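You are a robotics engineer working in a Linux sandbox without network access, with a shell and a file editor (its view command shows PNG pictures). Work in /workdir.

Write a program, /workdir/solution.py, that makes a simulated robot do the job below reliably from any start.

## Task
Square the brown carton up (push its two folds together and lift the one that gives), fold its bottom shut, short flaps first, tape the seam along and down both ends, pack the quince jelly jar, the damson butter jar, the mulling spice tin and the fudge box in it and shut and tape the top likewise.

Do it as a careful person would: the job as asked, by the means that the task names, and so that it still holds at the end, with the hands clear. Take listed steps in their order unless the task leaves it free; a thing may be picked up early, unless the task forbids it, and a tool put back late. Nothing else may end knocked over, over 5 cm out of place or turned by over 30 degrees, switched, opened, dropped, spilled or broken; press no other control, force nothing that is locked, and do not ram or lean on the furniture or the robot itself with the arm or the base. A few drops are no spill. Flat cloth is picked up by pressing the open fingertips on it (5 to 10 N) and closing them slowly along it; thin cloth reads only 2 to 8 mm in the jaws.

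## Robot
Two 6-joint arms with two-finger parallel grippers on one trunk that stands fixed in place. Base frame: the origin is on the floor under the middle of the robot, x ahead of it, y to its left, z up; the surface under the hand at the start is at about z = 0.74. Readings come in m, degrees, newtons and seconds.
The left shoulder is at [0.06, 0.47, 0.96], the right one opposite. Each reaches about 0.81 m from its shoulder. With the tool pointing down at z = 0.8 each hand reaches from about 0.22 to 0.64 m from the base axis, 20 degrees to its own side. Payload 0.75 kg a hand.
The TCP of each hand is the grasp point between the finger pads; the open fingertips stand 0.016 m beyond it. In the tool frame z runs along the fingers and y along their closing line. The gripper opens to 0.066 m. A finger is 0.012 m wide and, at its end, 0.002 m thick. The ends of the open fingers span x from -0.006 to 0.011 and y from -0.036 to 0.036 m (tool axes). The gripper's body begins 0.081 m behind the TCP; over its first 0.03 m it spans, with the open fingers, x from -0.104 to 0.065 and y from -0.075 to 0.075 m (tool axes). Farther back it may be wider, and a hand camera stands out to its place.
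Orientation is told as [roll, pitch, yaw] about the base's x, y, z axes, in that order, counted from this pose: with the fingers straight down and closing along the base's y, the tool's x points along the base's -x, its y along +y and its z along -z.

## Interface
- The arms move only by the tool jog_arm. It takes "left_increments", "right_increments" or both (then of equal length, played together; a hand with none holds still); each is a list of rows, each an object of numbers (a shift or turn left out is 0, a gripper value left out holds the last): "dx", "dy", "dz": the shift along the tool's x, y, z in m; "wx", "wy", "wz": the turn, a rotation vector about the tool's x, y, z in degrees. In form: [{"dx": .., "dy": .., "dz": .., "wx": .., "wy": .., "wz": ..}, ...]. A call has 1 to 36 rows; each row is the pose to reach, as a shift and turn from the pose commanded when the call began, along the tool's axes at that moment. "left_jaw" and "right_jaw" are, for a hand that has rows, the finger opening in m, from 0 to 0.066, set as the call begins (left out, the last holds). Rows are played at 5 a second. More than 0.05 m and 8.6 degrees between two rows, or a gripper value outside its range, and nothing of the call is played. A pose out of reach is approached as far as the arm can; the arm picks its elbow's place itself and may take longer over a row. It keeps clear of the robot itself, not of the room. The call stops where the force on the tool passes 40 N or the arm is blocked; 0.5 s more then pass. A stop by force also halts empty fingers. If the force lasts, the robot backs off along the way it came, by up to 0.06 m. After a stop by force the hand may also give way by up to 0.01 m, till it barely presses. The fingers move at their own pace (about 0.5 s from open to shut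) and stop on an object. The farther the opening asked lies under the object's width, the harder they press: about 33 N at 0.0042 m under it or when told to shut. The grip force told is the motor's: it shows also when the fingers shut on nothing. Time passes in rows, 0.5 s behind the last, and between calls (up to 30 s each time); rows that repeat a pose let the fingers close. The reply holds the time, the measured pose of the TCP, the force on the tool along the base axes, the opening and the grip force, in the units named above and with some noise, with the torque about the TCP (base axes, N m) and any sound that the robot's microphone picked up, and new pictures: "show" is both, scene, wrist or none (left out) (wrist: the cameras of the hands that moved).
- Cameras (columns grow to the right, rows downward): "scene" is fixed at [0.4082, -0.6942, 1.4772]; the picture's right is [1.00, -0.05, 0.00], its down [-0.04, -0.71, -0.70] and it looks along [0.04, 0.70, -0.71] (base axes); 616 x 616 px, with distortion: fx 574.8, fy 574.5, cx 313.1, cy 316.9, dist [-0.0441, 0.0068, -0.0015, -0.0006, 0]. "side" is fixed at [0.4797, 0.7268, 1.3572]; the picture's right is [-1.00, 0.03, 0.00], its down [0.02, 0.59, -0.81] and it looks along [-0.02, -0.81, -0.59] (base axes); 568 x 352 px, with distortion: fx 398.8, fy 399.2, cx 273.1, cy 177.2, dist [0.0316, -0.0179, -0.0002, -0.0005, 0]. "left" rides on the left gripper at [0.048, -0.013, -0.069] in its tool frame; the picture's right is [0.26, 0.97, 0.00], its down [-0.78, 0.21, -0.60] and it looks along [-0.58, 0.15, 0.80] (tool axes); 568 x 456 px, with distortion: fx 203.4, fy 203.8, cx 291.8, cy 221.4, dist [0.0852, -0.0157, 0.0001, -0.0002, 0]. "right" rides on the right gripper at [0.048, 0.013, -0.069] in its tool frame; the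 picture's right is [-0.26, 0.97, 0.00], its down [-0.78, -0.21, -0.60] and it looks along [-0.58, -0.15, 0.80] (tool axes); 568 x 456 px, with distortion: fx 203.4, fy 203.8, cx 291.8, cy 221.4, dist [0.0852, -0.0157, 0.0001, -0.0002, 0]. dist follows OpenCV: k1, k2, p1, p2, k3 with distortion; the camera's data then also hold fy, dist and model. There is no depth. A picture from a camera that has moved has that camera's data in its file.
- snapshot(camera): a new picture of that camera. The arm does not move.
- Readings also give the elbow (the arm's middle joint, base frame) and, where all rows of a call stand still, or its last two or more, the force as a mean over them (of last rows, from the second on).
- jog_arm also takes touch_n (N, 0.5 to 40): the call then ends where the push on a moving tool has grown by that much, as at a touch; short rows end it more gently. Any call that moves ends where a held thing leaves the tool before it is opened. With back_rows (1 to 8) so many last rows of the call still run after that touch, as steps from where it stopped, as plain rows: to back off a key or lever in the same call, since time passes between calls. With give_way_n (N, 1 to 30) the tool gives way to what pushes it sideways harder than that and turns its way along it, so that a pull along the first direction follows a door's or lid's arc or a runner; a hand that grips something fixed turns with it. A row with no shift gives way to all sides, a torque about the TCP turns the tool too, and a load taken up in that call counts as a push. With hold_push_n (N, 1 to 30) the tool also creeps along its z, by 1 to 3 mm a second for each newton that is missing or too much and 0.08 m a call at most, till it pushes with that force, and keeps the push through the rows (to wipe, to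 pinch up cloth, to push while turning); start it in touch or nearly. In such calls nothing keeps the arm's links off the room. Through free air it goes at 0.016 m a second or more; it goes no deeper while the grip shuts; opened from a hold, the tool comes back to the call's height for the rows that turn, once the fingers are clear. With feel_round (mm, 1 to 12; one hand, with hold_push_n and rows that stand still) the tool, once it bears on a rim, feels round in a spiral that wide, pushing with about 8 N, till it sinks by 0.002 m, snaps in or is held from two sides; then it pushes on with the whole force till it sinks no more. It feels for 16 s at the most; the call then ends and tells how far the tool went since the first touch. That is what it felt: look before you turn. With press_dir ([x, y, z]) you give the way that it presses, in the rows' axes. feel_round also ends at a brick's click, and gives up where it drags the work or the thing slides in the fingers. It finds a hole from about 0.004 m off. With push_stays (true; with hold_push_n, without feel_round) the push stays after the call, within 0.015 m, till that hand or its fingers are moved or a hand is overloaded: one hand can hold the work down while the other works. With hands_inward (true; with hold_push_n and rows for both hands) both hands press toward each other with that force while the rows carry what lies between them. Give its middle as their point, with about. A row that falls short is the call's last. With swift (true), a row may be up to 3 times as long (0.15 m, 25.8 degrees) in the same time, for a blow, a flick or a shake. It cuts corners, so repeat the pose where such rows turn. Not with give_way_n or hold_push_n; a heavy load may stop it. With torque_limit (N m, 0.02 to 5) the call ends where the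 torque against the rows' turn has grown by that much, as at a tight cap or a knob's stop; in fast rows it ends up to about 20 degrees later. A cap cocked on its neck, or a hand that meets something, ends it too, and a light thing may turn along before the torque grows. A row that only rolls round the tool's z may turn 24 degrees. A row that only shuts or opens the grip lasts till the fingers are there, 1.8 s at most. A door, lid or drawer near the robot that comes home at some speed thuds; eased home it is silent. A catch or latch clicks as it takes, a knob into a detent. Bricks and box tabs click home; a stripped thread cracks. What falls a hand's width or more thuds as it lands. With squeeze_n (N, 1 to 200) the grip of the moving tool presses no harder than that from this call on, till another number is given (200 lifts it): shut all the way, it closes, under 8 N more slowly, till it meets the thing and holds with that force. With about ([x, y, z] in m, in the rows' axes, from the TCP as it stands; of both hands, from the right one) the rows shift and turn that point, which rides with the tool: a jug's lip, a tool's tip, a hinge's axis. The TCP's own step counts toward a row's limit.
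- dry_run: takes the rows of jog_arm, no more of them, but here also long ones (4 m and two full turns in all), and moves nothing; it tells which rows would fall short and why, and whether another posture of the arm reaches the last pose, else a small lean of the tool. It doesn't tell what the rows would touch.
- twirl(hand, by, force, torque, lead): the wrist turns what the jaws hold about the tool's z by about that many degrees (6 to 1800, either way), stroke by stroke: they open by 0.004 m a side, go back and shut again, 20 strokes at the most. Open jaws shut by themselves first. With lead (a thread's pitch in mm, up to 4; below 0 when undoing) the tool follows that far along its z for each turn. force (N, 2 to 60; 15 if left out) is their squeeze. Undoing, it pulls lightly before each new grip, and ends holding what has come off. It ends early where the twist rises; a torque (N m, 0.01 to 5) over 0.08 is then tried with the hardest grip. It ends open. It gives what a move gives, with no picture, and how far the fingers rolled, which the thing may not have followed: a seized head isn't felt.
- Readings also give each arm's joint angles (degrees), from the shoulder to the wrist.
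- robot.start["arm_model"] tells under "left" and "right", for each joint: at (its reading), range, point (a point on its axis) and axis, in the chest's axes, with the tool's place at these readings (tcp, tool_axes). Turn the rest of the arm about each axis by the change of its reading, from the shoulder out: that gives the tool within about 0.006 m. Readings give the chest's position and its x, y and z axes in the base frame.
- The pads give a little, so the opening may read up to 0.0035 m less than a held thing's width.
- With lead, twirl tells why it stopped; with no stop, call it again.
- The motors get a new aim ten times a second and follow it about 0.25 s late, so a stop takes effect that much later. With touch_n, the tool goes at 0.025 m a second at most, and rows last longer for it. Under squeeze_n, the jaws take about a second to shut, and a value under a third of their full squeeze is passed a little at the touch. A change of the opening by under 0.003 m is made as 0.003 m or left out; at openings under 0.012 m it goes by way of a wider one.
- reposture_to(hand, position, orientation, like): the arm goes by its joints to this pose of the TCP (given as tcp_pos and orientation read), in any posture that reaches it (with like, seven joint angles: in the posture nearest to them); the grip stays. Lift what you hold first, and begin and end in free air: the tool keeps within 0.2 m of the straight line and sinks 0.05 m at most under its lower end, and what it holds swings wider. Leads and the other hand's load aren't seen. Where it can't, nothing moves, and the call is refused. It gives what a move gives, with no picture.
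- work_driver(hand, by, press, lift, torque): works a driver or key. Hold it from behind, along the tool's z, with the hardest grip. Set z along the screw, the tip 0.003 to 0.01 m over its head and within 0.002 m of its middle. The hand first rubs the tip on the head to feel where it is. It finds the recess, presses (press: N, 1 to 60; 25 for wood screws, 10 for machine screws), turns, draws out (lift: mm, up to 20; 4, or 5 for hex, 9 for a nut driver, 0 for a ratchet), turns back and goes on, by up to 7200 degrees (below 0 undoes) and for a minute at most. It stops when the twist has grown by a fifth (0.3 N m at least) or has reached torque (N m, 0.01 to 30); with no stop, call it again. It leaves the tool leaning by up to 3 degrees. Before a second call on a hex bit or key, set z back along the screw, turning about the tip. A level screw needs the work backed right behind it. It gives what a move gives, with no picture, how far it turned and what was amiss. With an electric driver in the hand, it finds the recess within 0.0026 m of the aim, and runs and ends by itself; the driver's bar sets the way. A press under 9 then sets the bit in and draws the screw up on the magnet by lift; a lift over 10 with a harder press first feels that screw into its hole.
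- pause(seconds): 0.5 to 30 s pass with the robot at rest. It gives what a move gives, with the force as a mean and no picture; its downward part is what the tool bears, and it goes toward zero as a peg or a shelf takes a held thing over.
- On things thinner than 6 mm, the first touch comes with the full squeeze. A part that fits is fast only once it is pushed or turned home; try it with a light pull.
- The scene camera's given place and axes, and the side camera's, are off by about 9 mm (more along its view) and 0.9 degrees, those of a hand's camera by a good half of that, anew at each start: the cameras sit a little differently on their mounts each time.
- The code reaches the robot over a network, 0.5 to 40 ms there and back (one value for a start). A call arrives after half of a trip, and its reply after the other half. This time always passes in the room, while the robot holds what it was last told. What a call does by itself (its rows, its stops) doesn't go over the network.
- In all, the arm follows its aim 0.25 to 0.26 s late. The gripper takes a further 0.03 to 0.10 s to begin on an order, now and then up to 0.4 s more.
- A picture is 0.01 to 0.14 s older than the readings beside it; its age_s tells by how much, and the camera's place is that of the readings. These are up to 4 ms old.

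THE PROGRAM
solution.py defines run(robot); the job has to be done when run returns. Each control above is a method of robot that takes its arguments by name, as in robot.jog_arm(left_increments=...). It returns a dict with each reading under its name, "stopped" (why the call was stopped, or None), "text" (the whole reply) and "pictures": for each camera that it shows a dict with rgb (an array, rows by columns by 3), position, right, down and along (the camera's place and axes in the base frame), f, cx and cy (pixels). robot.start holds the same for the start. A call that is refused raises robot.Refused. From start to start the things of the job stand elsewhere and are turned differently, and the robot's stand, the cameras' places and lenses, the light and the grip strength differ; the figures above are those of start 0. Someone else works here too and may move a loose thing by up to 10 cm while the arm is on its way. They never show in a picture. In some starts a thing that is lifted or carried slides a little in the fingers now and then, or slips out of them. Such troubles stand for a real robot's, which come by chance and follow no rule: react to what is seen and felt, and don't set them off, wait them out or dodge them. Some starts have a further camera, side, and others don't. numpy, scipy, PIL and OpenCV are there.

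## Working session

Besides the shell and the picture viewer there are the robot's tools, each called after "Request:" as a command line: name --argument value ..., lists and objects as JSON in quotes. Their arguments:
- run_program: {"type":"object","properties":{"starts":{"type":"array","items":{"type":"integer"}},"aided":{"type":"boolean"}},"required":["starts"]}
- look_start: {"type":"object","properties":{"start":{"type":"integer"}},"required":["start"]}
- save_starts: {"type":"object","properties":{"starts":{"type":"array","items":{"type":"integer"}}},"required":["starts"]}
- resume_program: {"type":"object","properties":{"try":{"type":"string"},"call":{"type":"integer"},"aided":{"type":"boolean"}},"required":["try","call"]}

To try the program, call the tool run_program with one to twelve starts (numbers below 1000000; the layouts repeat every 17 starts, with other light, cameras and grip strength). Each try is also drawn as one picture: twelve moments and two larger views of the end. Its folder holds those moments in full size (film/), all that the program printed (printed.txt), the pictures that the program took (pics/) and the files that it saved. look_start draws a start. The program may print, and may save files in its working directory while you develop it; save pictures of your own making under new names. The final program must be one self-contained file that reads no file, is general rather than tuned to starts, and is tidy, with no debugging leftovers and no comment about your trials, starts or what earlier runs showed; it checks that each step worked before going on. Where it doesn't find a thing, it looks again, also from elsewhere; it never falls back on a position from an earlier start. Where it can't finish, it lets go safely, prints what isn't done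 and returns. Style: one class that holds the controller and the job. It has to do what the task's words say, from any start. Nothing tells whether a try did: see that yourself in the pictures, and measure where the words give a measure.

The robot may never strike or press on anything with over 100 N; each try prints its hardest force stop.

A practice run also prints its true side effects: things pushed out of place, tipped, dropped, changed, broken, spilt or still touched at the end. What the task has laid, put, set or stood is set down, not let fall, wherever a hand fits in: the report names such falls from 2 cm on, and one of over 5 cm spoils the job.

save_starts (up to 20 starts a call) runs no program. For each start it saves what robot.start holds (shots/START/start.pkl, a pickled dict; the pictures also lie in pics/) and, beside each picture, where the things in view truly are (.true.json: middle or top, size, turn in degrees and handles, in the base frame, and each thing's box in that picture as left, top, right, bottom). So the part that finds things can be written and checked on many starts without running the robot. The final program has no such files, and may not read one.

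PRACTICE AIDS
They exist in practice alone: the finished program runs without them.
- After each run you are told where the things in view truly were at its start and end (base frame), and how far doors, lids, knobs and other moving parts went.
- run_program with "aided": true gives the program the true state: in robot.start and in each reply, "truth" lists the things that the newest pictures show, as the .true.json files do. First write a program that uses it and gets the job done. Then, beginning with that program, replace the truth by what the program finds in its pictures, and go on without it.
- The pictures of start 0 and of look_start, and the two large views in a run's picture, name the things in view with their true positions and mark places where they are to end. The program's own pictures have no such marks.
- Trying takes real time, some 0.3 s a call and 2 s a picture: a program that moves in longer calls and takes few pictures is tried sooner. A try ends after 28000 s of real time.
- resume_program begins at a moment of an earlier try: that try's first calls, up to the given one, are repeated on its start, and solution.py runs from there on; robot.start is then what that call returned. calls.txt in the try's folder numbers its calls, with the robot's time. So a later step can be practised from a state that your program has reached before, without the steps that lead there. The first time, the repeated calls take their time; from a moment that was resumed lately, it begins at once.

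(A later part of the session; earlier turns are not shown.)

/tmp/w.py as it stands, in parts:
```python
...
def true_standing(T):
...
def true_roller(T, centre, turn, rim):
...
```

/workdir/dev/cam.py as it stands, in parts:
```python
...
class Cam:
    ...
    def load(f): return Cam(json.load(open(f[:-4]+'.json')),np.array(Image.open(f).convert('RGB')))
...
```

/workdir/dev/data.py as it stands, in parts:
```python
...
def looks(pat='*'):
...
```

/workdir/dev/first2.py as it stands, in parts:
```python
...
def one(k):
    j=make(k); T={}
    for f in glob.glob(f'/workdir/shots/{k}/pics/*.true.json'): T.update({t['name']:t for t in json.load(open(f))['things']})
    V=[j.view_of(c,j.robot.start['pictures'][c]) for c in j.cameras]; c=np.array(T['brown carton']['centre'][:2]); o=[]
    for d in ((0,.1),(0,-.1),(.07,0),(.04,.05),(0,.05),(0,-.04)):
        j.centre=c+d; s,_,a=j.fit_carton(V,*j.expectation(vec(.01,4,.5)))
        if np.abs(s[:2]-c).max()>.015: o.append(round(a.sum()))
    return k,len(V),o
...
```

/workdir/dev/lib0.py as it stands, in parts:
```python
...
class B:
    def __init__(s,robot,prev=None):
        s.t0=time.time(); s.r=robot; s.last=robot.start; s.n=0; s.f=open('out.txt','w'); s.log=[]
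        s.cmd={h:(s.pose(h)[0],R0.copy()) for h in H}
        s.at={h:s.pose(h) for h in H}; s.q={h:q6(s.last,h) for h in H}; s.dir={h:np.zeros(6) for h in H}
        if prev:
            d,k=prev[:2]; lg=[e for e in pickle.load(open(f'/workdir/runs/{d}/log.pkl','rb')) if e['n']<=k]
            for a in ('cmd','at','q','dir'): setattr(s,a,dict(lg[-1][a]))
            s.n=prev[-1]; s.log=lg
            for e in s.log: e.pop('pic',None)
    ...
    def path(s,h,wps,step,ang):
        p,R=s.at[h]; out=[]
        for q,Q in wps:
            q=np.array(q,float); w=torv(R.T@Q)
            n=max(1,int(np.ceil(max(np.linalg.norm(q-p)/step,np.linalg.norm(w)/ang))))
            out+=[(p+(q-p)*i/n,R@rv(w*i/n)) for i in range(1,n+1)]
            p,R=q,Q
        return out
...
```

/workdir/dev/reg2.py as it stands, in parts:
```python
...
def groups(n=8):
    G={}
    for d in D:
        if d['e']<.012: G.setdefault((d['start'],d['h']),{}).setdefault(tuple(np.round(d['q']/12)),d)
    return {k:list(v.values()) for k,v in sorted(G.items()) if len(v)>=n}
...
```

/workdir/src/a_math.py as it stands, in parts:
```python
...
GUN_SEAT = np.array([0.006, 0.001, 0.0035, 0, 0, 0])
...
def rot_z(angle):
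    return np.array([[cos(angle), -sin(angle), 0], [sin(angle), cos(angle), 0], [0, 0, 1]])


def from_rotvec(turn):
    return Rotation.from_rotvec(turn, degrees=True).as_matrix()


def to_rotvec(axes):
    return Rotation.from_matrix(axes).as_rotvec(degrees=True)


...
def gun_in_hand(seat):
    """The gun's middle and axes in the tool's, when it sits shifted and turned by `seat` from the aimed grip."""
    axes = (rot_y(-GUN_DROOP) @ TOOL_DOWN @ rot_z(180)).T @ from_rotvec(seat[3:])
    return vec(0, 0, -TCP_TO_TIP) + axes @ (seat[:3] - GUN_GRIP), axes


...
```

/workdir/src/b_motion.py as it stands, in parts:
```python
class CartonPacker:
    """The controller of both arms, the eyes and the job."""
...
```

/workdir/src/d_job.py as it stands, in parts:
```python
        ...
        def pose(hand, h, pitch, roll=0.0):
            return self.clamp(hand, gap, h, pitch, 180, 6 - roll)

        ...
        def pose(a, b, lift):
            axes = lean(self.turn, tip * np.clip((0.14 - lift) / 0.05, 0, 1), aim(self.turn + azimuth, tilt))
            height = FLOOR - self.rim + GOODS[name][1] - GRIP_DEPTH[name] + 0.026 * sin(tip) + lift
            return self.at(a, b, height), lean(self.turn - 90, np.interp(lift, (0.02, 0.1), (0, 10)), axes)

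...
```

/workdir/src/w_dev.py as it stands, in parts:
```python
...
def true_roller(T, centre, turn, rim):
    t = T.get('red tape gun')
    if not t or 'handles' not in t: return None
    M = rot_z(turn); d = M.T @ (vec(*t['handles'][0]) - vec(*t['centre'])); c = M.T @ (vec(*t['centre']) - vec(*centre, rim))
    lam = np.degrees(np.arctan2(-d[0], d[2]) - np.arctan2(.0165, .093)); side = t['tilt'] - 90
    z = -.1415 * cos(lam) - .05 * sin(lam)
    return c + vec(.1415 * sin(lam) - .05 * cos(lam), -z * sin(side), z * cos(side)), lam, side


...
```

```bash
cd /workdir/dev; cat > xt.py <<'E'
import re,sys,glob,numpy as np
for d in sorted(glob.glob('/workdir/runs/'+sys.argv[1])):
    txt=open(d+'/out.txt').read().split('=== 5')[1]; s='\n#'+d[-9:]
    for l in txt.split('\n'):
        if 'VARIANT' in l or 'DOWN' in l: s+='\n'+l.strip()+': '; continue
        m=re.search(r'roller\[\s*(-?\d+)\s+(-?\d+)\s+(-?\d+)\]/\[.*\] l(-?\d+) s(-?\d+)',l); e=re.search(r'\|r e=\[\s*(-?\d+)\s+(-?\d+)\s+(-?\d+)',l)
        if not m or not e: continue
        v=list(map(int,m.groups())); e=list(map(int,e.groups())); h=re.search(r'HEARD (\S+)',l); h=''.join(x[0].upper() for x in h.group(1).split(',')) if h else ''
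        if ' off:' in l: s+=('o'+h)
        else: s+=f"{v[0]},{v[2]}/{v[3]}({np.hypot(e[0],e[1]):.0f}){h} "
    print(s)
E
python3 xt.py '061*'; python3 wall.py '061*' 5:-1 left,scene
```

```text
#1_start10
VARIANT 76 -0.082: 147,-71/13(1) 135,-67/18(13) 132,-46/19(11) 129,-24/19(9) 129,1/20(7) 58,14/12(2)R -11,14/12(3)R -91,15/14(4)RR -101,14/16(6) -123,3/13(3) -121,-4/30(2) -122,-5/44(2) -125,-26/66(4) 
DOWN 76 -0.082: -128,-42/59(9) -128,-59/58(9) -128,-75/58(9) -128,-91/58(9) -127,-105/58(9)S oooo-34,78/10(1) -171,61/31(2) -125,-8/73(2) 
DOWN 76 -0.104: -124,-14/69(9)R -125,-33/68(8) -125,-47/68(9)R -125,-63/68(9) -125,-78/68(9) ooooS-136,-17/70(0) 
DOWN 76 -0.088: -126,-36/62(9)R -126,-53/61(9) -126,-68/61(9) -127,-84/61(9) -127,-99/61(9) ooooS-137,-16/60(2) 
DOWN 67 -0.095: -124,-19/58(9)R -125,-39/57(8) -126,-53/57(8) -126,-68/57(8) -126,-82/57(7) ooooS-137,-14/61(1) 
DOWN 67 -0.08: -127,-38/51(8)R -127,-53/51(8) -127,-69/51(7) -128,-82/50(6) -128,-100/50(7) ooooS-142,-11/51(1) 
DOWN 58 -0.098: -123,-14/50(6) -124,-31/50(6) -124,-48/49(5) -123,-64/49(5) -123,-78/49(5) oooo-140,-14/52(2) 
DOWN 58 -0.085: -125,-24/46(9) -125,-41/46(9) -124,-56/46(9) -124,-68/46(9) -126,-81/46(10) oooo-142,-8/42(1) 
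DOWN 48 -0.09: -124,-17/38(8) -123,-26/39(8) -126,-28/40(13)RS -124,-28/42(18)RS -112,-62/43(5) oooo

#1_start12
VARIANT 84 -0.084: 144,-74/11(1) 136,-68/17(15) 134,-48/18(12) 131,-27/19(9)R 130,-3/19(9) 76,14/16(4)R -13,15/10(2)R -92,14/12(4)RR -114,11/11(3) -130,5/9(3) -136,-12/24(2) -120,-12/42(0) -123,-39/70(5)R 
DOWN 84 -0.084: -127,-57/63(10) -128,-74/63(9) -128,-89/63(9) -126,-103/63(9) -126,-120/62(7) oSooo-58,79/3(3) -187,55/24(0) -134,-24/66(1) 
DOWN 76 -0.104: -120,-27/65(4) -120,-43/65(4) -119,-57/65(4) -121,-75/64(4) -120,-88/65(3) oooo-137,-27/65(2) 
DOWN 76 -0.088: -122,-37/61(12)R -124,-55/60(9) -124,-70/60(9) -126,-87/59(8) -124,-101/60(8) ooooS-149,-25/55(1) 
DOWN 67 -0.095: -122,-27/54(3) -123,-44/54(4) -123,-59/54(3) -123,-74/54(3) -122,-89/54(3) oooo-147,-27/55(1) 
DOWN 67 -0.08: -124,-36/50(9) -125,-54/50(8) -127,-71/49(7) -127,-85/49(7) -126,-100/49(6) oooo-152,-23/46(1) 
DOWN 58 -0.098: -127,-22/45(0) -126,-40/45(1) -125,-54/46(1) -123,-67/46(2) -123,-82/46(1) oooo-153,-22/46(1) 
DOWN 58 -0.085: -123,-25/44(8) -125,-31/45(9) -124,-31/47(15) -126,-70/44(8) -126,-81/45(9) oooo-160,-13/36(0) 
DOWN 48 -0.09: -126,-15/35(1) -124,-21/37(3) -123,-26/38(7) -109,-21/45(5) -114,-66/40(1) oooo

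#1_start14
VARIANT 84 -0.095: 138,-71/12(1) 126,-65/16(16) 125,-46/17(14) 123,-24/18(11)R 124,1/19(10)R 57,17/13(3)RR -11,17/13(4)R -90,17/15(4)RR -103,17/17(4) -110,17/17(3) -129,8/15(4) -129,-5/29(1) -129,-6/43(4) -129,-25/73(9)R 
DOWN 84 -0.095: -120,-25/74(9) -121,-39/74(10)R -120,-52/74(10) -120,-65/74(10) -120,-81/75(10) ooooS-39,75/11(1) -173,63/31(2) -134,-7/71(1) 
DOWN 76 -0.104: -126,-11/69(9)R -127,-30/68(9)R -126,-43/69(9)R -127,-59/68(9) -127,-75/68(9) ooooS-138,-11/69(1) 
DOWN 76 -0.088: -117,-17/67(11)R -116,-34/67(10) -116,-50/67(11)R -116,-64/67(10) -117,-80/66(10) ooooS-144,-12/60(1) 
DOWN 67 -0.095: -117,-12/59(3) -117,-29/59(3) -117,-44/59(3) -117,-57/59(4) -116,-73/60(3) oooo-144,-12/60(1) 
DOWN 67 -0.08: -118,-20/56(11)R -118,-37/56(10)R -118,-52/56(10) -118,-67/56(10) -119,-84/56(10) oooSo-148,-13/50(1) 
DOWN 58 -0.098: -120,-9/50(1) -120,-26/50(1) -119,-39/51(1) -119,-54/51(1) -119,-70/51(1) oooo-147,-10/50(1) 
DOWN 58 -0.085: -117,-12/50(8)R -118,-29/49(6) -117,-44/49(6)R -118,-59/49(6) -117,-74/49(5) oooSo-151,-6/40(0) 
DOWN 48 -0.09: -118,-5/40(2)R -118,-25/40(2) -118,-28/41(5)SRS -118,-30/43(11) -118,-30/46(18) oooo

#61_start3
VARIANT 76 -0.095: 142,-73/11(0) 133,-71/16(16) 130,-50/16(14) 129,-29/18(11)R 128,-4/18(10)R 63,14/13(3)RR -10,14/12(3)R -87,15/14(3)RR -99,14/16(4) -106,14/16(4) -121,11/14(4) -132,8/14(3) -125,-5/28(1) -125,-6/42(4) -125,-20/66(7) 
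DOWN 76 -0.095: -124,-24/65(10) -124,-40/64(9) -123,-53/65(9) -124,-69/64(9) -123,-83/65(9) ooSoo-32,78/10(2) -170,64/30(1) -129,-7/71(1) 
DOWN 76 -0.104: -124,-13/68(11)R -124,-31/68(10)R -124,-45/68(9)R -124,-60/68(9) -123,-72/68(9) ooooS-134,-12/69(0) 
DOWN 76 -0.088: -114,-22/65(10)R -113,-35/66(10) -113,-51/66(10)R -113,-67/66(9) -113,-81/66(9) ooooS-142,-15/58(0) 
DOWN 67 -0.095: -112,-14/59(2) -113,-29/59(1) -114,-45/58(1) -112,-59/59(1) -113,-75/58(1) oooo-142,-15/58(1) 
DOWN 67 -0.08: -114,-22/56(11) -114,-37/55(9) -114,-52/55(10) -115,-67/55(9) -115,-82/55(9) oooo-146,-11/49(1) 
DOWN 58 -0.098: -120,-12/49(1) -117,-25/50(0) -117,-40/50(1) -117,-55/50(1) -117,-71/50(2) oooo-144,-9/50(1) 
DOWN 58 -0.085: -114,-14/48(5) -113,-30/48(4) -113,-44/48(4) -113,-59/48(4) -113,-74/48(4) oooo-147,-5/40(1) 
DOWN 48 -0.09: -113,-7/40(1) -113,-23/40(0) -114,-27/41(6) -112,-28/44(11) -97,-53/46(2) oooo

#61_start6
VARIANT 67 -0.088: 145,-72/12(2) 130,-65/16(15) 129,-47/17(14) 129,-24/18(11)R 127,1/18(10)R 63,16/13(3)RR -6,15/13(2)R -87,15/14(3)RR -98,15/16(3) -106,15/16(4) -123,7/15(4) -126,-5/29(2) -124,-7/43(5) -125,-16/58(7)R 
DOWN 67 -0.088: -129,-25/53(11)R -127,-41/54(10) -129,-57/54(10) -129,-71/54(10) -129,-86/53(10) ooooS-31,76/11(2) -167,62/31(1) -127,-5/72(0) 
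DOWN 76 -0.104: -123,-10/69(11)R -124,-29/68(10)R -123,-44/68(10)R -124,-60/68(9) -124,-74/68(9) ooooS-131,-10/70(1) 
DOWN 76 -0.088: -111,-16/67(10)R -112,-33/67(9) -112,-48/67(9)R -112,-63/67(10) -112,-79/67(9) ooooS-138,-12/60(1) 
DOWN 67 -0.095: -111,-11/60(2) -111,-28/60(3) -111,-42/60(2) -111,-57/60(2) -111,-72/60(2) oooo-139,-12/60(1) 
DOWN 67 -0.08: -112,-19/57(11)R -113,-37/56(9) -113,-52/56(9) -112,-65/57(9) -112,-80/57(9) ooooS-144,-9/51(2) 
DOWN 58 -0.098: -118,-9/50(1) -115,-24/51(1) -116,-40/51(1) -116,-54/51(1) -118,-71/50(2) oooo-145,-10/50(2) 
DOWN 58 -0.085: -111,-11/50(6) -111,-28/50(5) -113,-45/49(6) -112,-58/49(6) -112,-73/49(6) oooo-146,-3/41(1) 
DOWN 48 -0.09: -110,-5/41(1) -111,-22/41(1) -111,-27/42(4) -109,-27/45(11) -97,-30/51(10) oooo

#61_start8
VARIANT 67 -0.074: 145,-72/12(2) 134,-68/17(13) 132,-49/18(11) 129,-28/19(8) 129,-3/20(8) 82,15/19(2)RR -13,15/10(4)R -95,14/11(4)RR -135,8/7(3) -142,-13/23(1) -127,-14/40(1) -123,-21/57(1) 
DOWN 67 -0.074: -127,-41/47(7) -128,-60/47(5)S -129,-73/47(5) -128,-86/47(5) -128,-98/48(8) oooo-54,75/4(3) -188,55/24(3) -140,-29/64(0) 
DOWN 76 -0.104: -124,-33/63(1) -123,-49/63(1) -123,-63/63(1) -123,-79/62(0) -122,-92/63(1) oooo-142,-32/63(1) 
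DOWN 76 -0.088: -125,-45/58(7)R -128,-63/57(7) -126,-75/58(7) -127,-91/58(5) -126,-105/58(6) ooooS-153,-33/53(1) 
DOWN 67 -0.095: -128,-34/52(2) -126,-47/53(2) -126,-62/53(2) -127,-79/53(2) -126,-92/53(1) oooo-151,-31/53(1) 
DOWN 67 -0.08: -129,-43/48(5) -128,-59/48(4) -129,-76/47(4) -127,-92/48(4) -127,-100/49(7) oooo-157,-25/45(2) 
DOWN 58 -0.098: -131,-27/44(1) -128,-43/45(2) -127,-57/45(2) -127,-73/45(2) -130,-87/44(1) oooo-157,-28/44(1) 
DOWN 58 -0.085: -127,-29/43(6) -126,-30/44(9) -126,-31/47(16) -128,-72/44(6) -131,-84/43(9) oooo-151,-14/37(2) 
DOWN 48 -0.09: -125,-17/36(3) -125,-26/36(3) -125,-25/38(9) -112,-25/45(11) -93,-24/51(5) oooo
```

View /tmp/m.png

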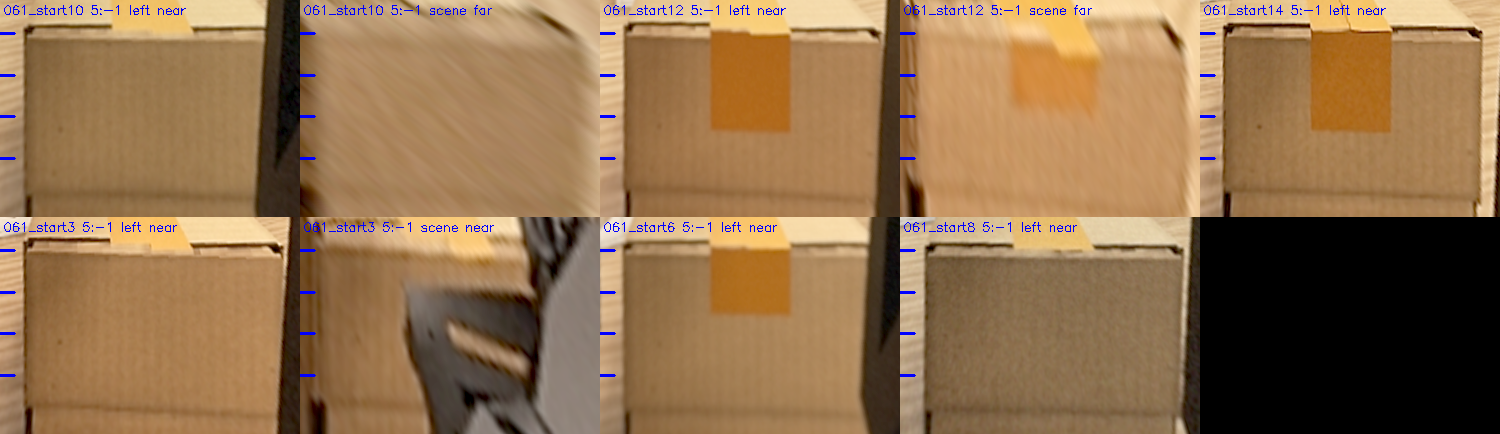

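```bash
cd /workdir/dev; cat > xy.py <<'E'
"xy.py runs step first last: true roller in the true carton's frame"
import re,sys,glob,pickle,numpy as np
sys.path.insert(0,'/workdir'); import solution as S
for d in sorted(glob.glob('/workdir/runs/'+sys.argv[1])):
  L=pickle.load(open(d+'/log.pkl','rb')); txt=open(d+'/out.txt').read()
  for st in sys.argv[2].split(','):
    m=re.search(rf'=== {st} .* call=(\d+)',txt)
    if not m: continue
    n0=int(m.group(1)); out=[]; C=None; k=0
    m2=re.search(rf'=== {int(st)+1} .* call=(\d+)',txt); n1=int(m2.group(1)) if m2 else 9999
    for l in L[:n1]:
        T={t['name'].replace('brown carton ',''):t for t in l['L'].get('truth',[])}
        try: C=S.true_standing(T)[:2]; rim=T['brown carton']['centre'][2]+(.05 if st=='5' else .053)
        except Exception: pass
        if l['n']<=n0 or 'goal' not in l or 'red tape gun' not in T or 'handles' not in T['red tape gun']: continue
        if l['control']!='jog_arm': continue
        r=S.true_roller(T,C[0],C[1],rim); h=''.join(x.strip()[0].upper() for x in (l['L'].get('heard') or '').split(',') if x.strip()) if isinstance(l['L'].get('heard'),str) else ''.join(x[0].upper() for x in l['L'].get('heard') or [])
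        v=np.round(r[0]*1000).astype(int)
        if out and np.abs(v-last).max()<4 and not h: continue
        last=v; out.append(f"{v[0]},{v[1]},{v[2]}/{r[1]:.0f}s{r[2]}y{T['red tape gun']['yaw']-C[1]:.0f}{h}")
    print(d[-9:],st,' '.join(out[int(sys.argv[3]):int(sys.argv[4])]))
E
python3 xy.py '061*' 5 0 17
```

```text
1_start10 5 144,3,-71/13s1y7 133,1,-67/18s2y5 129,-1,-46/19s2y5 126,-3,-24/19s1y3 126,2,1/20s2y4 55,-3,14/12s0y-1R 54,-3,14/12s0y-1R -13,1,14/12s0y0R -93,0,15/14s0y0RR -104,0,14/16s0y0 -125,-8,3/13s-2y-9 -124,-8,-4/30s-3y-7 -124,-2,-5/44s-1y-3 -127,3,-26/66s6y-7 -130,2,-42/59s8y-13 -131,1,-59/58s7y-14 -131,1,-75/58s7y-14
1_start12 5 140,-3,-74/11s-2y-10 131,-8,-68/17s-1y-4 130,-8,-48/18s-1y-5 127,-7,-27/19s-1y-3R 126,-7,-3/19s-1y-4 72,-2,14/16s0y-1R 72,-2,14/16s0y-1R -17,-3,15/10s0y1R -96,-7,14/12s-1y0RR -119,-9,11/11s-1y-3 -134,-13,5/9s-2y-9 -140,-13,-12/24s-3y-8 -124,-12,-12/42s-2y-5 -127,-1,-39/70s7y-7R -131,-1,-56/63s10y-15 -132,-1,-74/63s10y-15 -132,-1,-89/63s10y-15
1_start14 5 140,0,-71/12s0y0 129,-5,-65/16s1y2 128,-7,-46/17s0y0 125,-8,-24/18s0y0R 127,-4,1/19s1y1R 60,5,17/13s3y12RR -8,-1,17/13s3y14R -87,5,17/15s4y14RR -100,4,17/17s4y13 -107,5,17/17s4y13 -126,-1,8/15s3y10 -126,-3,-5/29s1y1 -126,4,-25/73s7y-1R -126,12,-25/74s7y-3 -126,13,-39/74s7y-3R -125,12,-52/74s7y-3 -126,13,-65/74s7y-3
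61_start3 5 141,-4,-73/11s-2y-8 131,-9,-71/16s-1y-5 129,-9,-50/16s-1y-5 128,-8,-29/18s-1y-4R 127,-8,-4/18s-1y-5R 61,-3,14/13s0y-2RR -11,-9,14/12s0y0R -88,-10,15/14s0y0RR -100,-11,14/16s0y-1 -108,-11,14/16s0y0 -123,-17,11/14s-1y-5 -134,-16,8/14s-1y-6 -126,-21,-5/28s-3y-6 -126,-15,-6/42s-1y-5 -126,-10,-20/66s3y-5 -127,-6,-24/64s5y-6 -128,-5,-40/64s6y-7
61_start6 5 144,3,-72/12s0y2 130,1,-65/16s1y2 128,-6,-47/17s0y1 128,-6,-24/18s0y1R 127,-5,1/18s0y1R 62,1,16/13s1y7RR -7,-5,15/13s0y2R -87,-5,15/14s0y2RR -99,-4,15/16s0y2 -107,-4,15/16s0y1 -123,-9,7/15s-1y-3 -126,-9,-5/29s-2y-6 -126,-3,-16/58s1y-4R -129,0,-25/53s4y-9R -128,-2,-41/54s4y-11 -129,-3,-57/54s4y-12 -129,-3,-71/54s4y-12
61_start8 5 142,-2,-72/12s0y1 132,-3,-68/17s1y1 131,-4,-49/18s1y0 127,-6,-28/19s0y0 127,-6,-3/20s0y0 80,-9,15/19s-3y-4RR -15,-8,15/10s-2y-7R -98,-8,14/11s-2y-6RR -137,-10,8/7s-1y-7 -144,-11,-13/23s-2y-9 -129,-6,-14/40s-1y-5 -125,-4,-21/57s1y-5 -130,-3,-41/47s4y-13 -130,-6,-60/47s4y-14S -131,-5,-73/46s4y-15 -130,-6,-86/47s4y-15 -131,-5,-98/48s4y-15
```

```bash
cd /workdir/dev; cat > dfl.py <<'E'
"true gun pose in the read tool frame, relative to the nominal seat"
import re,sys,glob,pickle,numpy as np
sys.path.insert(0,'/workdir'); import solution as S
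from scipy.optimize import least_squares
def true_gun(t,guess):
    d=np.subtract(t['handles'][0],t['centre'])
    def res(r):
        G=guess@S.from_rotvec(r)
        return np.r_[(G@[-.093,-.0165,0]-d)*1000/.5,(np.degrees(np.arccos(G[2,2]))-t['tilt'])/.3,((np.degrees(np.arctan2(G[1,0],G[0,0]))-t['yaw']+180)%360-180)*np.hypot(G[0,0],G[1,0])/.4,r/15]
    return guess@S.from_rotvec(least_squares(res,np.zeros(3)).x)
def rows(d,st):
    L=pickle.load(open(d+'/log.pkl','rb')); txt=open(d+'/out.txt').read(); K=pickle.load(open(d+'/looks.pkl','rb'))
    m=re.search(rf'=== {st} .* call=(\d+)',txt)
    if not m: return
    n0=int(m.group(1)); m2=re.search(rf'=== {int(st)+1} .* call=(\d+)',txt); n1=int(m2.group(1)) if m2 else 9999
    j=S.CartonPacker.__new__(S.CartonPacker); j.__dict__.update(pickle.loads([k for k in K if k['n']<=n0][-1]['me'])); C=None
    for l in L[:n1]:
        T={t['name'].replace('brown carton ',''):t for t in l['L'].get('truth',[])}
        try: C=S.true_standing(T)[:2]; rim=T['brown carton']['centre'][2]+(.05 if int(st)==5 else .053)
        except Exception: pass
        if l['n']<n0 or l['control']!='jog_arm' or 'handles' not in T.get('red tape gun',{}): continue
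        j.reading=l['L']; p,A=j.pose('right'); mid,seat=S.gun_in_hand(S.GUN_SEAT); t=T['red tape gun']
        G=true_gun(t,A@seat); r=S.to_rotvec(A.T@G@seat.T@np.eye(3))
        M=S.rot_z(C[1]); roller=(t['centre']+G@S.GUN_ROLLER-np.r_[C[0],rim])@M; g=M.T@G
        grip=A.T@(t['centre']+G@(S.GUN_GRIP-S.GUN_SEAT[:3])-p)+[0,0,.016]
        h=l['L'].get('heard') or []; h=h.split(',') if isinstance(h,str) else h
        gl=l.get('goal'); cmd=S.to_rotvec(gl['right'][1].T@A) if gl else np.zeros(3)
        yield dict(n=l['n'],at=l.get('at'),r=r,grip=grip,roller=roller,lam=np.degrees(np.arctan2(g[0,0],-g[2,0])),skew=np.degrees(np.arcsin(g[0,2])),side=np.degrees(np.arcsin(g[2,2])),h=''.join(x.strip()[0].upper() for x in h),
                   cmd=cmd,lag=(p-gl['right'][0])@M if gl else np.zeros(3),w=l['L']['right_grip_width'],C=C,tq=A.T@l['L']['right_ft_torque'])
if __name__=='__main__':
  i=lambda v,k=1:','.join(f'{x*k:.0f}' for x in v)
  for d in sorted(glob.glob('/workdir/runs/'+sys.argv[1])):
    for st in sys.argv[2].split(','):
        print('#',d[-9:],st); last=None
        for k,x in enumerate(rows(d,st)):
            if not int(sys.argv[3])<=k<int(sys.argv[4]): continue
            if last is not None and np.abs(x['roller']-last).max()<.004 and not x['h']: continue
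            last=x['roller']
            print(f"{k:2} {i(x['roller'],1e3):>13} l{x['lam']:.0f} sk{x['skew']:.0f} sd{x['side']:.0f} | defl {i(x['r']):>9} g {i(x['grip'],1e3):>9} | rotlag {i(x['cmd']):>8} lag {i(x['lag'],1e3):>9} w{x['w']*1e3:.1f} tq {i(x['tq'],100)} {x['h']}")
E
python3 dfl.py '061_start1[04]' 5 0 27;  python3 dfl.py '061_start[3]' 5 0 27
```

```text
# 1_start10 5
 0      145,1,47 l14 sk0 sd-1 | defl    0,1,-0 g  5,-2,-11 | rotlag    0,0,0 lag   2,-0,-1 w21.8 tq 13,-38,15 
 1     145,2,-71 l13 sk2 sd-1 | defl   -1,1,-1 g  5,-1,-11 | rotlag   0,0,-0 lag    1,1,-1 w21.8 tq -38,30,5 
 2     133,1,-67 l18 sk-1 sd-2 | defl    5,1,-2 g   5,0,-10 | rotlag   2,0,-2 lag   12,-4,2 w22.9 tq 22,1,-29 
 3    129,-1,-46 l19 sk-2 sd-2 | defl    6,1,-2 g   5,-0,-9 | rotlag  1,-0,-1 lag    9,-5,1 w22.9 tq 77,-42,-30 
 4    126,-3,-24 l19 sk0 sd-1 | defl    5,1,-3 g   6,0,-10 | rotlag   1,0,-1 lag    8,-4,2 w22.9 tq 58,-30,-27 
 5       127,2,1 l20 sk-1 sd-2 | defl    6,1,-2 g   4,-0,-9 | rotlag   1,0,-2 lag    7,-3,2 w22.9 tq 53,-37,-28 
 6      55,-3,14 l12 sk0 sd0 | defl   -0,4,-0 g   4,-1,-9 | rotlag  1,-2,-1 lag   1,-2,17 w21.8 tq -25,32,-5 R
 8      54,-3,14 l12 sk0 sd0 | defl   -0,5,-1 g   4,-1,-8 | rotlag  2,-2,-1 lag  -0,-2,18 w21.8 tq -18,19,0 R
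10      -13,1,14 l12 sk0 sd0 | defl    0,8,-0 g   3,-1,-8 | rotlag  1,-2,-1 lag   3,-1,21 w21.8 tq -17,36,-1 R
11      -93,0,15 l14 sk-1 sd-0 | defl     1,9,1 g    3,1,-8 | rotlag  1,-3,-1 lag   3,-2,21 w21.8 tq 8,-48,-10 RR
12    -104,-0,14 l16 sk1 sd0 | defl    0,8,-1 g    3,1,-8 | rotlag  1,-3,-1 lag   6,-2,21 w21.8 tq 3,-51,-11 
13     -125,-8,3 l13 sk-0 sd2 | defl   -0,9,-0 g    3,1,-8 | rotlag   0,-1,1 lag    1,-3,9 w21.8 tq -18,-39,25 
14    -124,-9,-4 l30 sk-2 sd3 | defl     1,9,0 g    4,1,-8 | rotlag    0,0,0 lag    1,1,-1 w21.8 tq -44,-27,24 
15    -124,-4,-5 l44 sk-2 sd1 | defl    -1,8,3 g    5,1,-7 | rotlag  -0,-1,1 lag    -2,2,2 w22.6 tq -72,-22,44 
16  -127,-16,-26 l67 sk-10 sd-6 | defl   1,14,12 g    6,1,-6 | rotlag   0,-1,2 lag  -5,-0,-1 w24.1 tq -91,-17,60 
17  -129,-28,-42 l59 sk-17 sd-8 | defl  -0,20,19 g   4,-0,-7 | rotlag   0,-2,2 lag   -9,-1,2 w26.6 tq -29,47,84 
18  -130,-30,-58 l58 sk-18 sd-7 | defl  -1,21,19 g   4,-0,-6 | rotlag   0,-1,2 lag   -8,-0,3 w27.0 tq -31,47,78 
19  -130,-30,-74 l58 sk-18 sd-7 | defl  -1,21,20 g   4,-0,-6 | rotlag   0,-1,2 lag    -8,0,2 w27.0 tq -84,14,70 
20  -130,-30,-90 l58 sk-18 sd-7 | defl  -1,21,19 g   5,-0,-6 | rotlag   0,-1,2 lag    -9,0,1 w27.0 tq -56,29,71 
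21 -129,-28,-104 l58 sk-18 sd-7 | defl  -1,21,19 g   5,-0,-6 | rotlag  -0,-2,2 lag    -9,1,2 w27.0 tq -61,28,74 S
22  -161,-24,-78 l67 sk-12 sd-4 | defl  -0,16,12 g    6,1,-6 | rotlag   0,-0,0 lag    -0,3,1 w24.4 tq -38,-48,24 
23  -190,-25,-58 l67 sk-12 sd-4 | defl  -0,15,11 g    5,0,-6 | rotlag   0,-0,0 lag     1,0,1 w24.1 tq -37,-50,27 
24   -191,-25,-7 l67 sk-12 sd-5 | defl   0,15,12 g    5,1,-6 | rotlag   0,-0,0 lag   -0,-2,2 w24.1 tq -29,-50,33 
25   -196,-20,58 l38 sk-9 sd2 | defl   -1,13,9 g    4,2,-8 | rotlag   0,-0,0 lag   1,-1,-0 w23.7 tq 21,18,23 
26   -36,-155,78 l10 sk1 sd-4 | defl    -3,1,4 g   6,-2,-8 | rotlag  0,-0,-0 lag   -0,0,-1 w22.6 tq 20,-21,8 
# 1_start14 5
 0     143,-2,49 l15 sk1 sd0 | defl  -1,-0,-2 g    5,3,-7 | rotlag    0,0,0 lag    -0,1,2 w21.8 tq -33,24,11 
 1    140,-0,-71 l12 sk1 sd0 | defl  -1,-0,-1 g    4,3,-6 | rotlag    0,0,0 lag   -1,1,-1 w21.8 tq -37,22,6 
 2    129,-4,-65 l16 sk-3 sd-1 | defl   4,-1,-0 g    4,4,-6 | rotlag  2,-0,-2 lag   15,-6,5 w22.3 tq 46,-13,-43 
 3    128,-7,-46 l17 sk0 sd0 | defl   3,-1,-2 g    4,4,-6 | rotlag   2,1,-2 lag   12,-6,1 w22.3 tq 85,-37,-40 
 4    125,-8,-24 l18 sk-1 sd-0 | defl   3,-0,-1 g    4,4,-6 | rotlag   2,0,-2 lag   10,-6,3 w22.3 tq 77,-29,-42 R
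 5      127,-4,1 l19 sk-2 sd-1 | defl   5,-1,-0 g    4,4,-6 | rotlag   1,0,-3 lag    9,-5,2 w22.3 tq 72,-26,-45 R
 6       60,6,17 l13 sk-2 sd-3 | defl    2,-1,1 g    4,3,-6 | rotlag  2,-2,-1 lag   1,-3,20 w21.8 tq -27,23,-10 RR
10      -8,-1,17 l13 sk-0 sd-3 | defl   1,-1,-1 g    4,4,-6 | rotlag  2,-2,-1 lag   2,-3,23 w21.8 tq -12,27,-7 R
11      -87,5,17 l15 sk-1 sd-4 | defl    2,-1,0 g    3,3,-5 | rotlag  1,-3,-1 lag   3,-2,23 w21.8 tq -3,36,-17 RR
12     -100,4,17 l17 sk-1 sd-4 | defl    2,-1,1 g    2,3,-5 | rotlag  1,-3,-1 lag   3,-3,22 w21.8 tq 1,34,-19 
13     -107,5,17 l17 sk1 sd-4 | defl   1,-1,-0 g    3,3,-5 | rotlag  2,-3,-2 lag   3,-2,22 w21.8 tq 16,-20,-21 
14     -126,-1,8 l15 sk-1 sd-3 | defl    1,-1,0 g    3,3,-5 | rotlag   1,-2,0 lag  -0,-4,14 w21.8 tq -12,-33,18 
15    -126,-3,-5 l29 sk-1 sd-1 | defl    0,-1,1 g    2,2,-6 | rotlag   -0,0,0 lag   -0,1,-2 w21.8 tq -49,-29,40 
17   -126,-2,-25 l73 sk-3 sd-7 | defl   -3,3,10 g   1,-3,-4 | rotlag  -0,-1,2 lag    -9,1,1 w24.0 tq -116,-9,71 R
19    -126,2,-39 l74 sk-5 sd-7 | defl   -2,3,11 g   1,-2,-4 | rotlag   0,-2,1 lag    -9,1,2 w24.0 tq -59,15,54 R
20    -125,2,-52 l75 sk-5 sd-7 | defl   -2,3,11 g   1,-2,-4 | rotlag   0,-2,1 lag   -10,1,2 w24.0 tq -79,-2,53 
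21    -125,4,-66 l75 sk-4 sd-7 | defl   -2,3,11 g   1,-3,-4 | rotlag   0,-2,1 lag   -10,1,3 w24.0 tq -101,-13,57 
22    -126,1,-81 l75 sk-5 sd-7 | defl   -2,3,11 g   1,-2,-4 | rotlag   0,-2,1 lag    -9,1,2 w24.0 tq -100,-6,52 
23    -161,1,-77 l75 sk-6 sd-7 | defl   -2,3,11 g   1,-3,-4 | rotlag   0,-0,1 lag     0,1,1 w24.0 tq -44,-35,34 
24    -190,0,-57 l75 sk-6 sd-7 | defl   -2,3,11 g   1,-3,-5 | rotlag   0,-0,0 lag    0,0,-1 w24.0 tq -40,-31,32 
25    -190,-3,-4 l75 sk-7 sd-7 | defl   -2,3,11 g   1,-4,-3 | rotlag    1,0,1 lag   -0,-1,1 w24.0 tq -33,-38,27 
26    -200,-2,59 l37 sk-9 sd-3 | defl   -1,3,11 g   3,-1,-4 | rotlag  1,-0,-0 lag    1,-1,1 w23.6 tq 7,22,18 S
# 61_start3 5
 0     143,-5,44 l14 sk1 sd2 | defl   -3,1,-3 g   -0,-2,2 | rotlag    0,0,0 lag    1,0,-2 w21.8 tq 3,-29,14 
 1    141,-5,-73 l11 sk3 sd2 | defl   -5,1,-4 g   -0,-2,2 | rotlag   0,-0,0 lag    0,0,-2 w21.8 tq -28,15,1 
 2    131,-8,-71 l16 sk-1 sd1 | defl    1,0,-3 g    1,-2,2 | rotlag   2,0,-2 lag   15,-5,1 w22.1 tq 69,-18,-39 
 3    129,-9,-50 l16 sk-2 sd1 | defl    2,0,-3 g    1,-1,2 | rotlag   1,1,-2 lag  13,-6,-1 w22.1 tq 89,-42,-42 
 4    128,-7,-29 l18 sk-2 sd1 | defl    2,0,-2 g    1,-2,3 | rotlag   2,0,-3 lag   10,-5,1 w22.1 tq 79,-35,-50 R
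 5     127,-8,-4 l18 sk-2 sd1 | defl    2,0,-2 g    2,-1,3 | rotlag   2,1,-3 lag    9,-4,0 w22.1 tq 73,-31,-53 R
 6      61,-2,14 l13 sk-2 sd-0 | defl    0,2,-1 g    2,-2,2 | rotlag  2,-2,-1 lag   1,-2,20 w21.6 tq -13,32,-10 RR
10     -11,-9,14 l12 sk0 sd-0 | defl   -0,3,-1 g    2,-3,1 | rotlag  2,-3,-1 lag   2,-1,19 w21.6 tq -14,38,-12 R
11    -88,-10,15 l14 sk2 sd0 | defl   -1,2,-2 g   3,-4,-0 | rotlag  1,-3,-1 lag   3,-1,19 w21.6 tq 11,-28,-11 RR
12   -100,-11,14 l16 sk0 sd0 | defl   -0,3,-1 g   4,-5,-0 | rotlag  1,-3,-1 lag   3,-1,19 w21.6 tq 8,-49,-6 
13   -108,-11,14 l16 sk0 sd0 | defl   -0,2,-0 g   4,-5,-0 | rotlag  1,-3,-1 lag   4,-1,18 w21.6 tq 14,-31,-13 
14   -123,-17,11 l14 sk-0 sd1 | defl   -0,3,-1 g   3,-4,-0 | rotlag   1,-2,0 lag   2,-4,14 w21.6 tq -3,-30,5 
15    -134,-16,8 l14 sk-1 sd1 | defl    -0,3,0 g   3,-5,-1 | rotlag   0,-1,0 lag   1,-2,11 w21.6 tq -23,-18,15 
16   -126,-21,-5 l28 sk-1 sd3 | defl   -2,3,-0 g    5,-5,0 | rotlag   -0,0,1 lag  -1,-0,-3 w21.6 tq -52,-14,39 
18  -126,-22,-20 l66 sk-6 sd-3 | defl    -3,6,8 g    7,-5,3 | rotlag  -0,-1,2 lag    -7,0,1 w23.3 tq -99,-14,71 
20  -127,-24,-40 l64 sk-10 sd-6 | defl   -2,9,12 g    6,-5,3 | rotlag   0,-2,2 lag    -9,1,2 w23.8 tq -56,32,79 
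21  -126,-25,-53 l65 sk-10 sd-6 | defl   -2,9,12 g    6,-5,3 | rotlag   0,-2,2 lag    -9,1,3 w23.8 tq -39,42,71 
22  -128,-27,-69 l64 sk-10 sd-5 | defl   -2,9,12 g    5,-5,2 | rotlag  -0,-1,2 lag    -9,1,2 w23.8 tq -43,35,70 
23  -127,-27,-82 l65 sk-11 sd-5 | defl   -2,9,11 g    5,-5,2 | rotlag   0,-1,2 lag    -9,1,2 w23.8 tq -38,38,60 
24  -162,-30,-75 l66 sk-11 sd-5 | defl   -2,9,12 g    6,-5,2 | rotlag   1,-0,1 lag     0,1,1 w23.8 tq -36,-34,30 
25  -191,-30,-55 l66 sk-11 sd-5 | defl   -2,9,12 g    7,-6,2 | rotlag   0,-0,1 lag     1,1,1 w23.8 tq -35,-36,39 S
26   -191,-33,-4 l66 sk-12 sd-5 | defl   -1,9,12 g    7,-6,3 | rotlag   0,-0,1 lag    -0,0,2 w23.8 tq -27,-33,34 
```

```bash
cd /workdir/dev; cat > nw2.py <<'E'
import sys,glob,numpy as np
from dfl import rows
lo,hi=float(sys.argv[3]),float(sys.argv[4]); N=int(sys.argv[5]); out=[]
for d in sorted(glob.glob('/workdir/runs/'+sys.argv[1])):
  for st in sys.argv[2].split(','):
    o=[]
    for x in rows(d,st):
        r=x['roller']*1e3
        if lo<r[0]<hi and r[2]<4 and len(o)<N: o.append(f"{r[0]:.0f},{r[1]:.0f},{r[2]:.0f} l{x['lam']:.0f} k{x['skew']:.0f} ({abs(x['lag'][0])*1e3:.0f}){x['h']}")
    if o: out.append(('GOOD ' if any('R' in s for s in o) else 'bad  ')+d[-3:]+' '+st.rjust(2)+' '+' | '.join(o[int(sys.argv[6]):]))
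print('\n'.join(sorted(out)))
E
python3 nw2.py '060*' 5,16 -140 -110 6 1;  python3 nw2.py '061*' 5 -140 -110 7 1
```

```text
GOOD 102  5 -125,-8,-18 l42 k-2 (4) | -125,-7,-33 l58 k-2 (6)R | -126,-6,-52 l58 k-2 (7)R | -125,-7,-70 l59 k-3 (7) | -124,-10,-70 l45 k-3 (3)
GOOD 103  5 -124,-5,-19 l43 k-3 (5)R | -125,-4,-31 l58 k-4 (8) | -125,-4,-50 l59 k-4 (8)R | -124,-5,-67 l60 k-5 (9) | -126,-8,-66 l45 k-4 (3)
GOOD 103 16 -125,-10,-12 l29 k-0 (1) | -125,-8,-20 l42 k-3 (3) | -126,-13,-35 l57 k-5 (5)R | -125,-17,-52 l58 k-8 (5) | -126,-18,-73 l58 k-8 (4)
GOOD 104 16 -124,-13,-12 l30 k0 (1) | -124,-10,-21 l43 k0 (5) | -125,-8,-34 l58 k-0 (9)R | -124,-8,-50 l60 k-0 (10)R | -124,-8,-69 l60 k-0 (10)SR
GOOD 106  5 -126,-12,-22 l42 k-2 (5) | -125,-8,-36 l58 k-2 (10)R | -124,-6,-51 l59 k-3 (10)R | -124,-6,-70 l59 k-3 (11) | -124,-8,-72 l45 k-4 (5)
GOOD 106 16 -125,-14,-13 l30 k-2 (1) | -124,-12,-20 l44 k-2 (5) | -125,-10,-35 l58 k-1 (9)R | -126,-7,-51 l59 k-1 (10)R | -126,-8,-69 l60 k-1 (10)SR
GOOD 109  5 -125,-12,-20 l43 k-3 (6)R | -126,-12,-35 l58 k-4 (8) | -126,-10,-52 l58 k-4 (8)R | -126,-11,-71 l59 k-4 (8) | -125,-13,-70 l45 k-5 (3)
GOOD 111  5 -127,3,-21 l42 k1 (5)R | -125,1,-34 l58 k-1 (8) | -124,1,-49 l59 k-1 (8)R | -125,2,-69 l59 k-1 (9) | -124,-2,-67 l45 k-2 (4)
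GOOD 111 16 -125,-4,-8 l29 k1 (0) | -124,-2,-16 l43 k1 (5)R | -125,1,-28 l58 k2 (9)R | -125,2,-44 l60 k2 (10)R | -126,4,-62 l60 k2 (11)SR
GOOD 113  5 -126,-10,-16 l43 k-3 (5) | -126,-12,-31 l57 k-6 (6)R | -127,-14,-51 l58 k-7 (6)R | -127,-15,-69 l59 k-7 (6) | -126,-19,-66 l44 k-8 (2)
GOOD 115  5 -125,-11,-19 l41 k-2 (5) | -127,-19,-38 l56 k-10 (6)R | -127,-19,-54 l56 k-11 (6) | -127,-17,-73 l57 k-10 (6) | -128,-22,-69 l43 k-11 (4)
GOOD 117  5 -124,-1,-17 l43 k1 (4) | -125,-1,-35 l58 k0 (6)R | -125,-1,-51 l59 k0 (7)R | -125,-1,-70 l59 k0 (7) | -125,-3,-69 l45 k-0 (3)
GOOD 118  5 -125,-18,-10 l30 k-2 (1) | -126,-13,-17 l43 k-2 (5) | -125,-12,-32 l58 k-3 (8)R | -125,-11,-47 l59 k-2 (8)R | -124,-9,-66 l60 k-2 (9)
bad  102 16 -123,-15,-9 l30 k-1 (1) | -124,-17,-16 l43 k-3 (3) | -126,-27,-30 l58 k-8 (5) | -126,-31,-48 l59 k-10 (5) | -126,-30,-68 l59 k-10 (5)
bad  104  5 -124,-16,-21 l43 k-2 (3) | -126,-15,-36 l58 k-4 (7) | -127,-13,-54 l58 k-5 (8) | -126,-14,-75 l58 k-5 (9) | -125,-22,-72 l45 k-6 (4)
bad  105  5 -124,-7,-20 l41 k-3 (1) | -124,-7,-35 l56 k-5 (4) | -126,-10,-56 l56 k-6 (3) | -125,-9,-74 l56 k-7 (3) | -128,-10,-71 l42 k-6 (1)
bad  105 16 -135,-11,-15 l26 k0 (1) | -124,-9,-20 l42 k-0 (2) | -124,-11,-37 l56 k-1 (3) | -125,-12,-57 l56 k-1 (3) | -125,-10,-74 l57 k-1 (4)
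bad  107  5 -124,-11,-15 l44 k-4 (2) | -127,-19,-37 l58 k-8 (3) | -126,-15,-54 l59 k-8 (3) | -127,-19,-73 l59 k-9 (3) | -129,-20,-68 l45 k-9 (0)
bad  107 16 -124,-12,-12 l30 k-1 (0) | -124,-12,-20 l43 k-3 (5) | -126,-19,-38 l58 k-8 (6) | -126,-24,-56 l58 k-10 (5) | -127,-26,-75 l58 k-11 (5)
bad  109 16 -126,-20,-12 l29 k-1 (1) | -125,-18,-21 l42 k-3 (4) | -126,-29,-37 l57 k-9 (5) | -127,-28,-50 l58 k-9 (6) | -127,-28,-72 l58 k-9 (6)
bad  113 16 -125,-15,-11 l29 k-1 (0) | -124,-15,-16 l43 k-3 (5) | -126,-22,-31 l57 k-9 (5) | -125,-26,-48 l59 k-10 (5) | -126,-27,-69 l59 k-10 (5)
bad  115 16 -125,-15,-9 l29 k-0 (0) | -124,-17,-18 l42 k-3 (3) | -126,-22,-33 l57 k-8 (5) | -125,-24,-49 l58 k-9 (5) | -126,-27,-70 l58 k-10 (5)
bad  117 16 -125,-11,-9 l30 k-1 (0) | -125,-11,-18 l42 k-3 (3) | -126,-19,-34 l57 k-9 (4) | -125,-21,-49 l59 k-10 (5) | -127,-22,-71 l58 k-10 (5)
bad  118 16 -124,-16,-9 l30 k-1 (1) | -124,-17,-16 l44 k-2 (5) | -125,-23,-32 l58 k-7 (6) | -127,-27,-50 l59 k-8 (6) | -126,-27,-67 l59 k-9 (6)
GOOD rt6  5 -124,-10,-7 l43 k-3 (5) | -126,-11,-16 l58 k-5 (7)R | -129,-18,-25 l53 k-12 (11)R | -127,-24,-41 l54 k-14 (10) | -129,-25,-56 l54 k-15 (10) | -129,-25,-70 l54 k-15 (10)
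GOOD t12  5 -126,-19,-39 l70 k-9 (5)R | -130,-38,-56 l63 k-20 (10) | -131,-38,-73 l63 k-20 (9) | -131,-38,-88 l63 k-20 (9) | -129,-38,-102 l63 k-20 (9) | -130,-44,-119 l63 k-20 (7)
GOOD t14  5 -126,-1,-6 l43 k-1 (4) | -126,-2,-25 l73 k-3 (9)R | -126,0,-25 l74 k-5 (9) | -126,2,-39 l74 k-5 (9)R | -125,2,-52 l75 k-5 (10) | -125,4,-66 l75 k-4 (10)
bad  rt3  5 -126,-19,-6 l42 k-4 (4) | -126,-22,-20 l66 k-6 (7) | -127,-22,-24 l65 k-9 (10) | -127,-24,-40 l64 k-10 (9) | -126,-25,-53 l65 k-10 (9) | -128,-27,-69 l64 k-10 (9)
bad  rt8  5 -125,-13,-21 l57 k-5 (1) | -128,-24,-40 l47 k-16 (7) | -129,-28,-59 l47 k-18 (6)S | -130,-28,-72 l47 k-18 (5) | -129,-30,-84 l47 k-19 (5) | -130,-29,-96 l48 k-18 (8)
bad  t10  5 -124,-9,-4 l30 k-2 (1) | -124,-4,-5 l44 k-2 (2) | -127,-16,-26 l67 k-10 (5) | -129,-28,-42 l59 k-17 (9) | -130,-30,-58 l58 k-18 (8) | -130,-30,-74 l58 k-18 (8)
```

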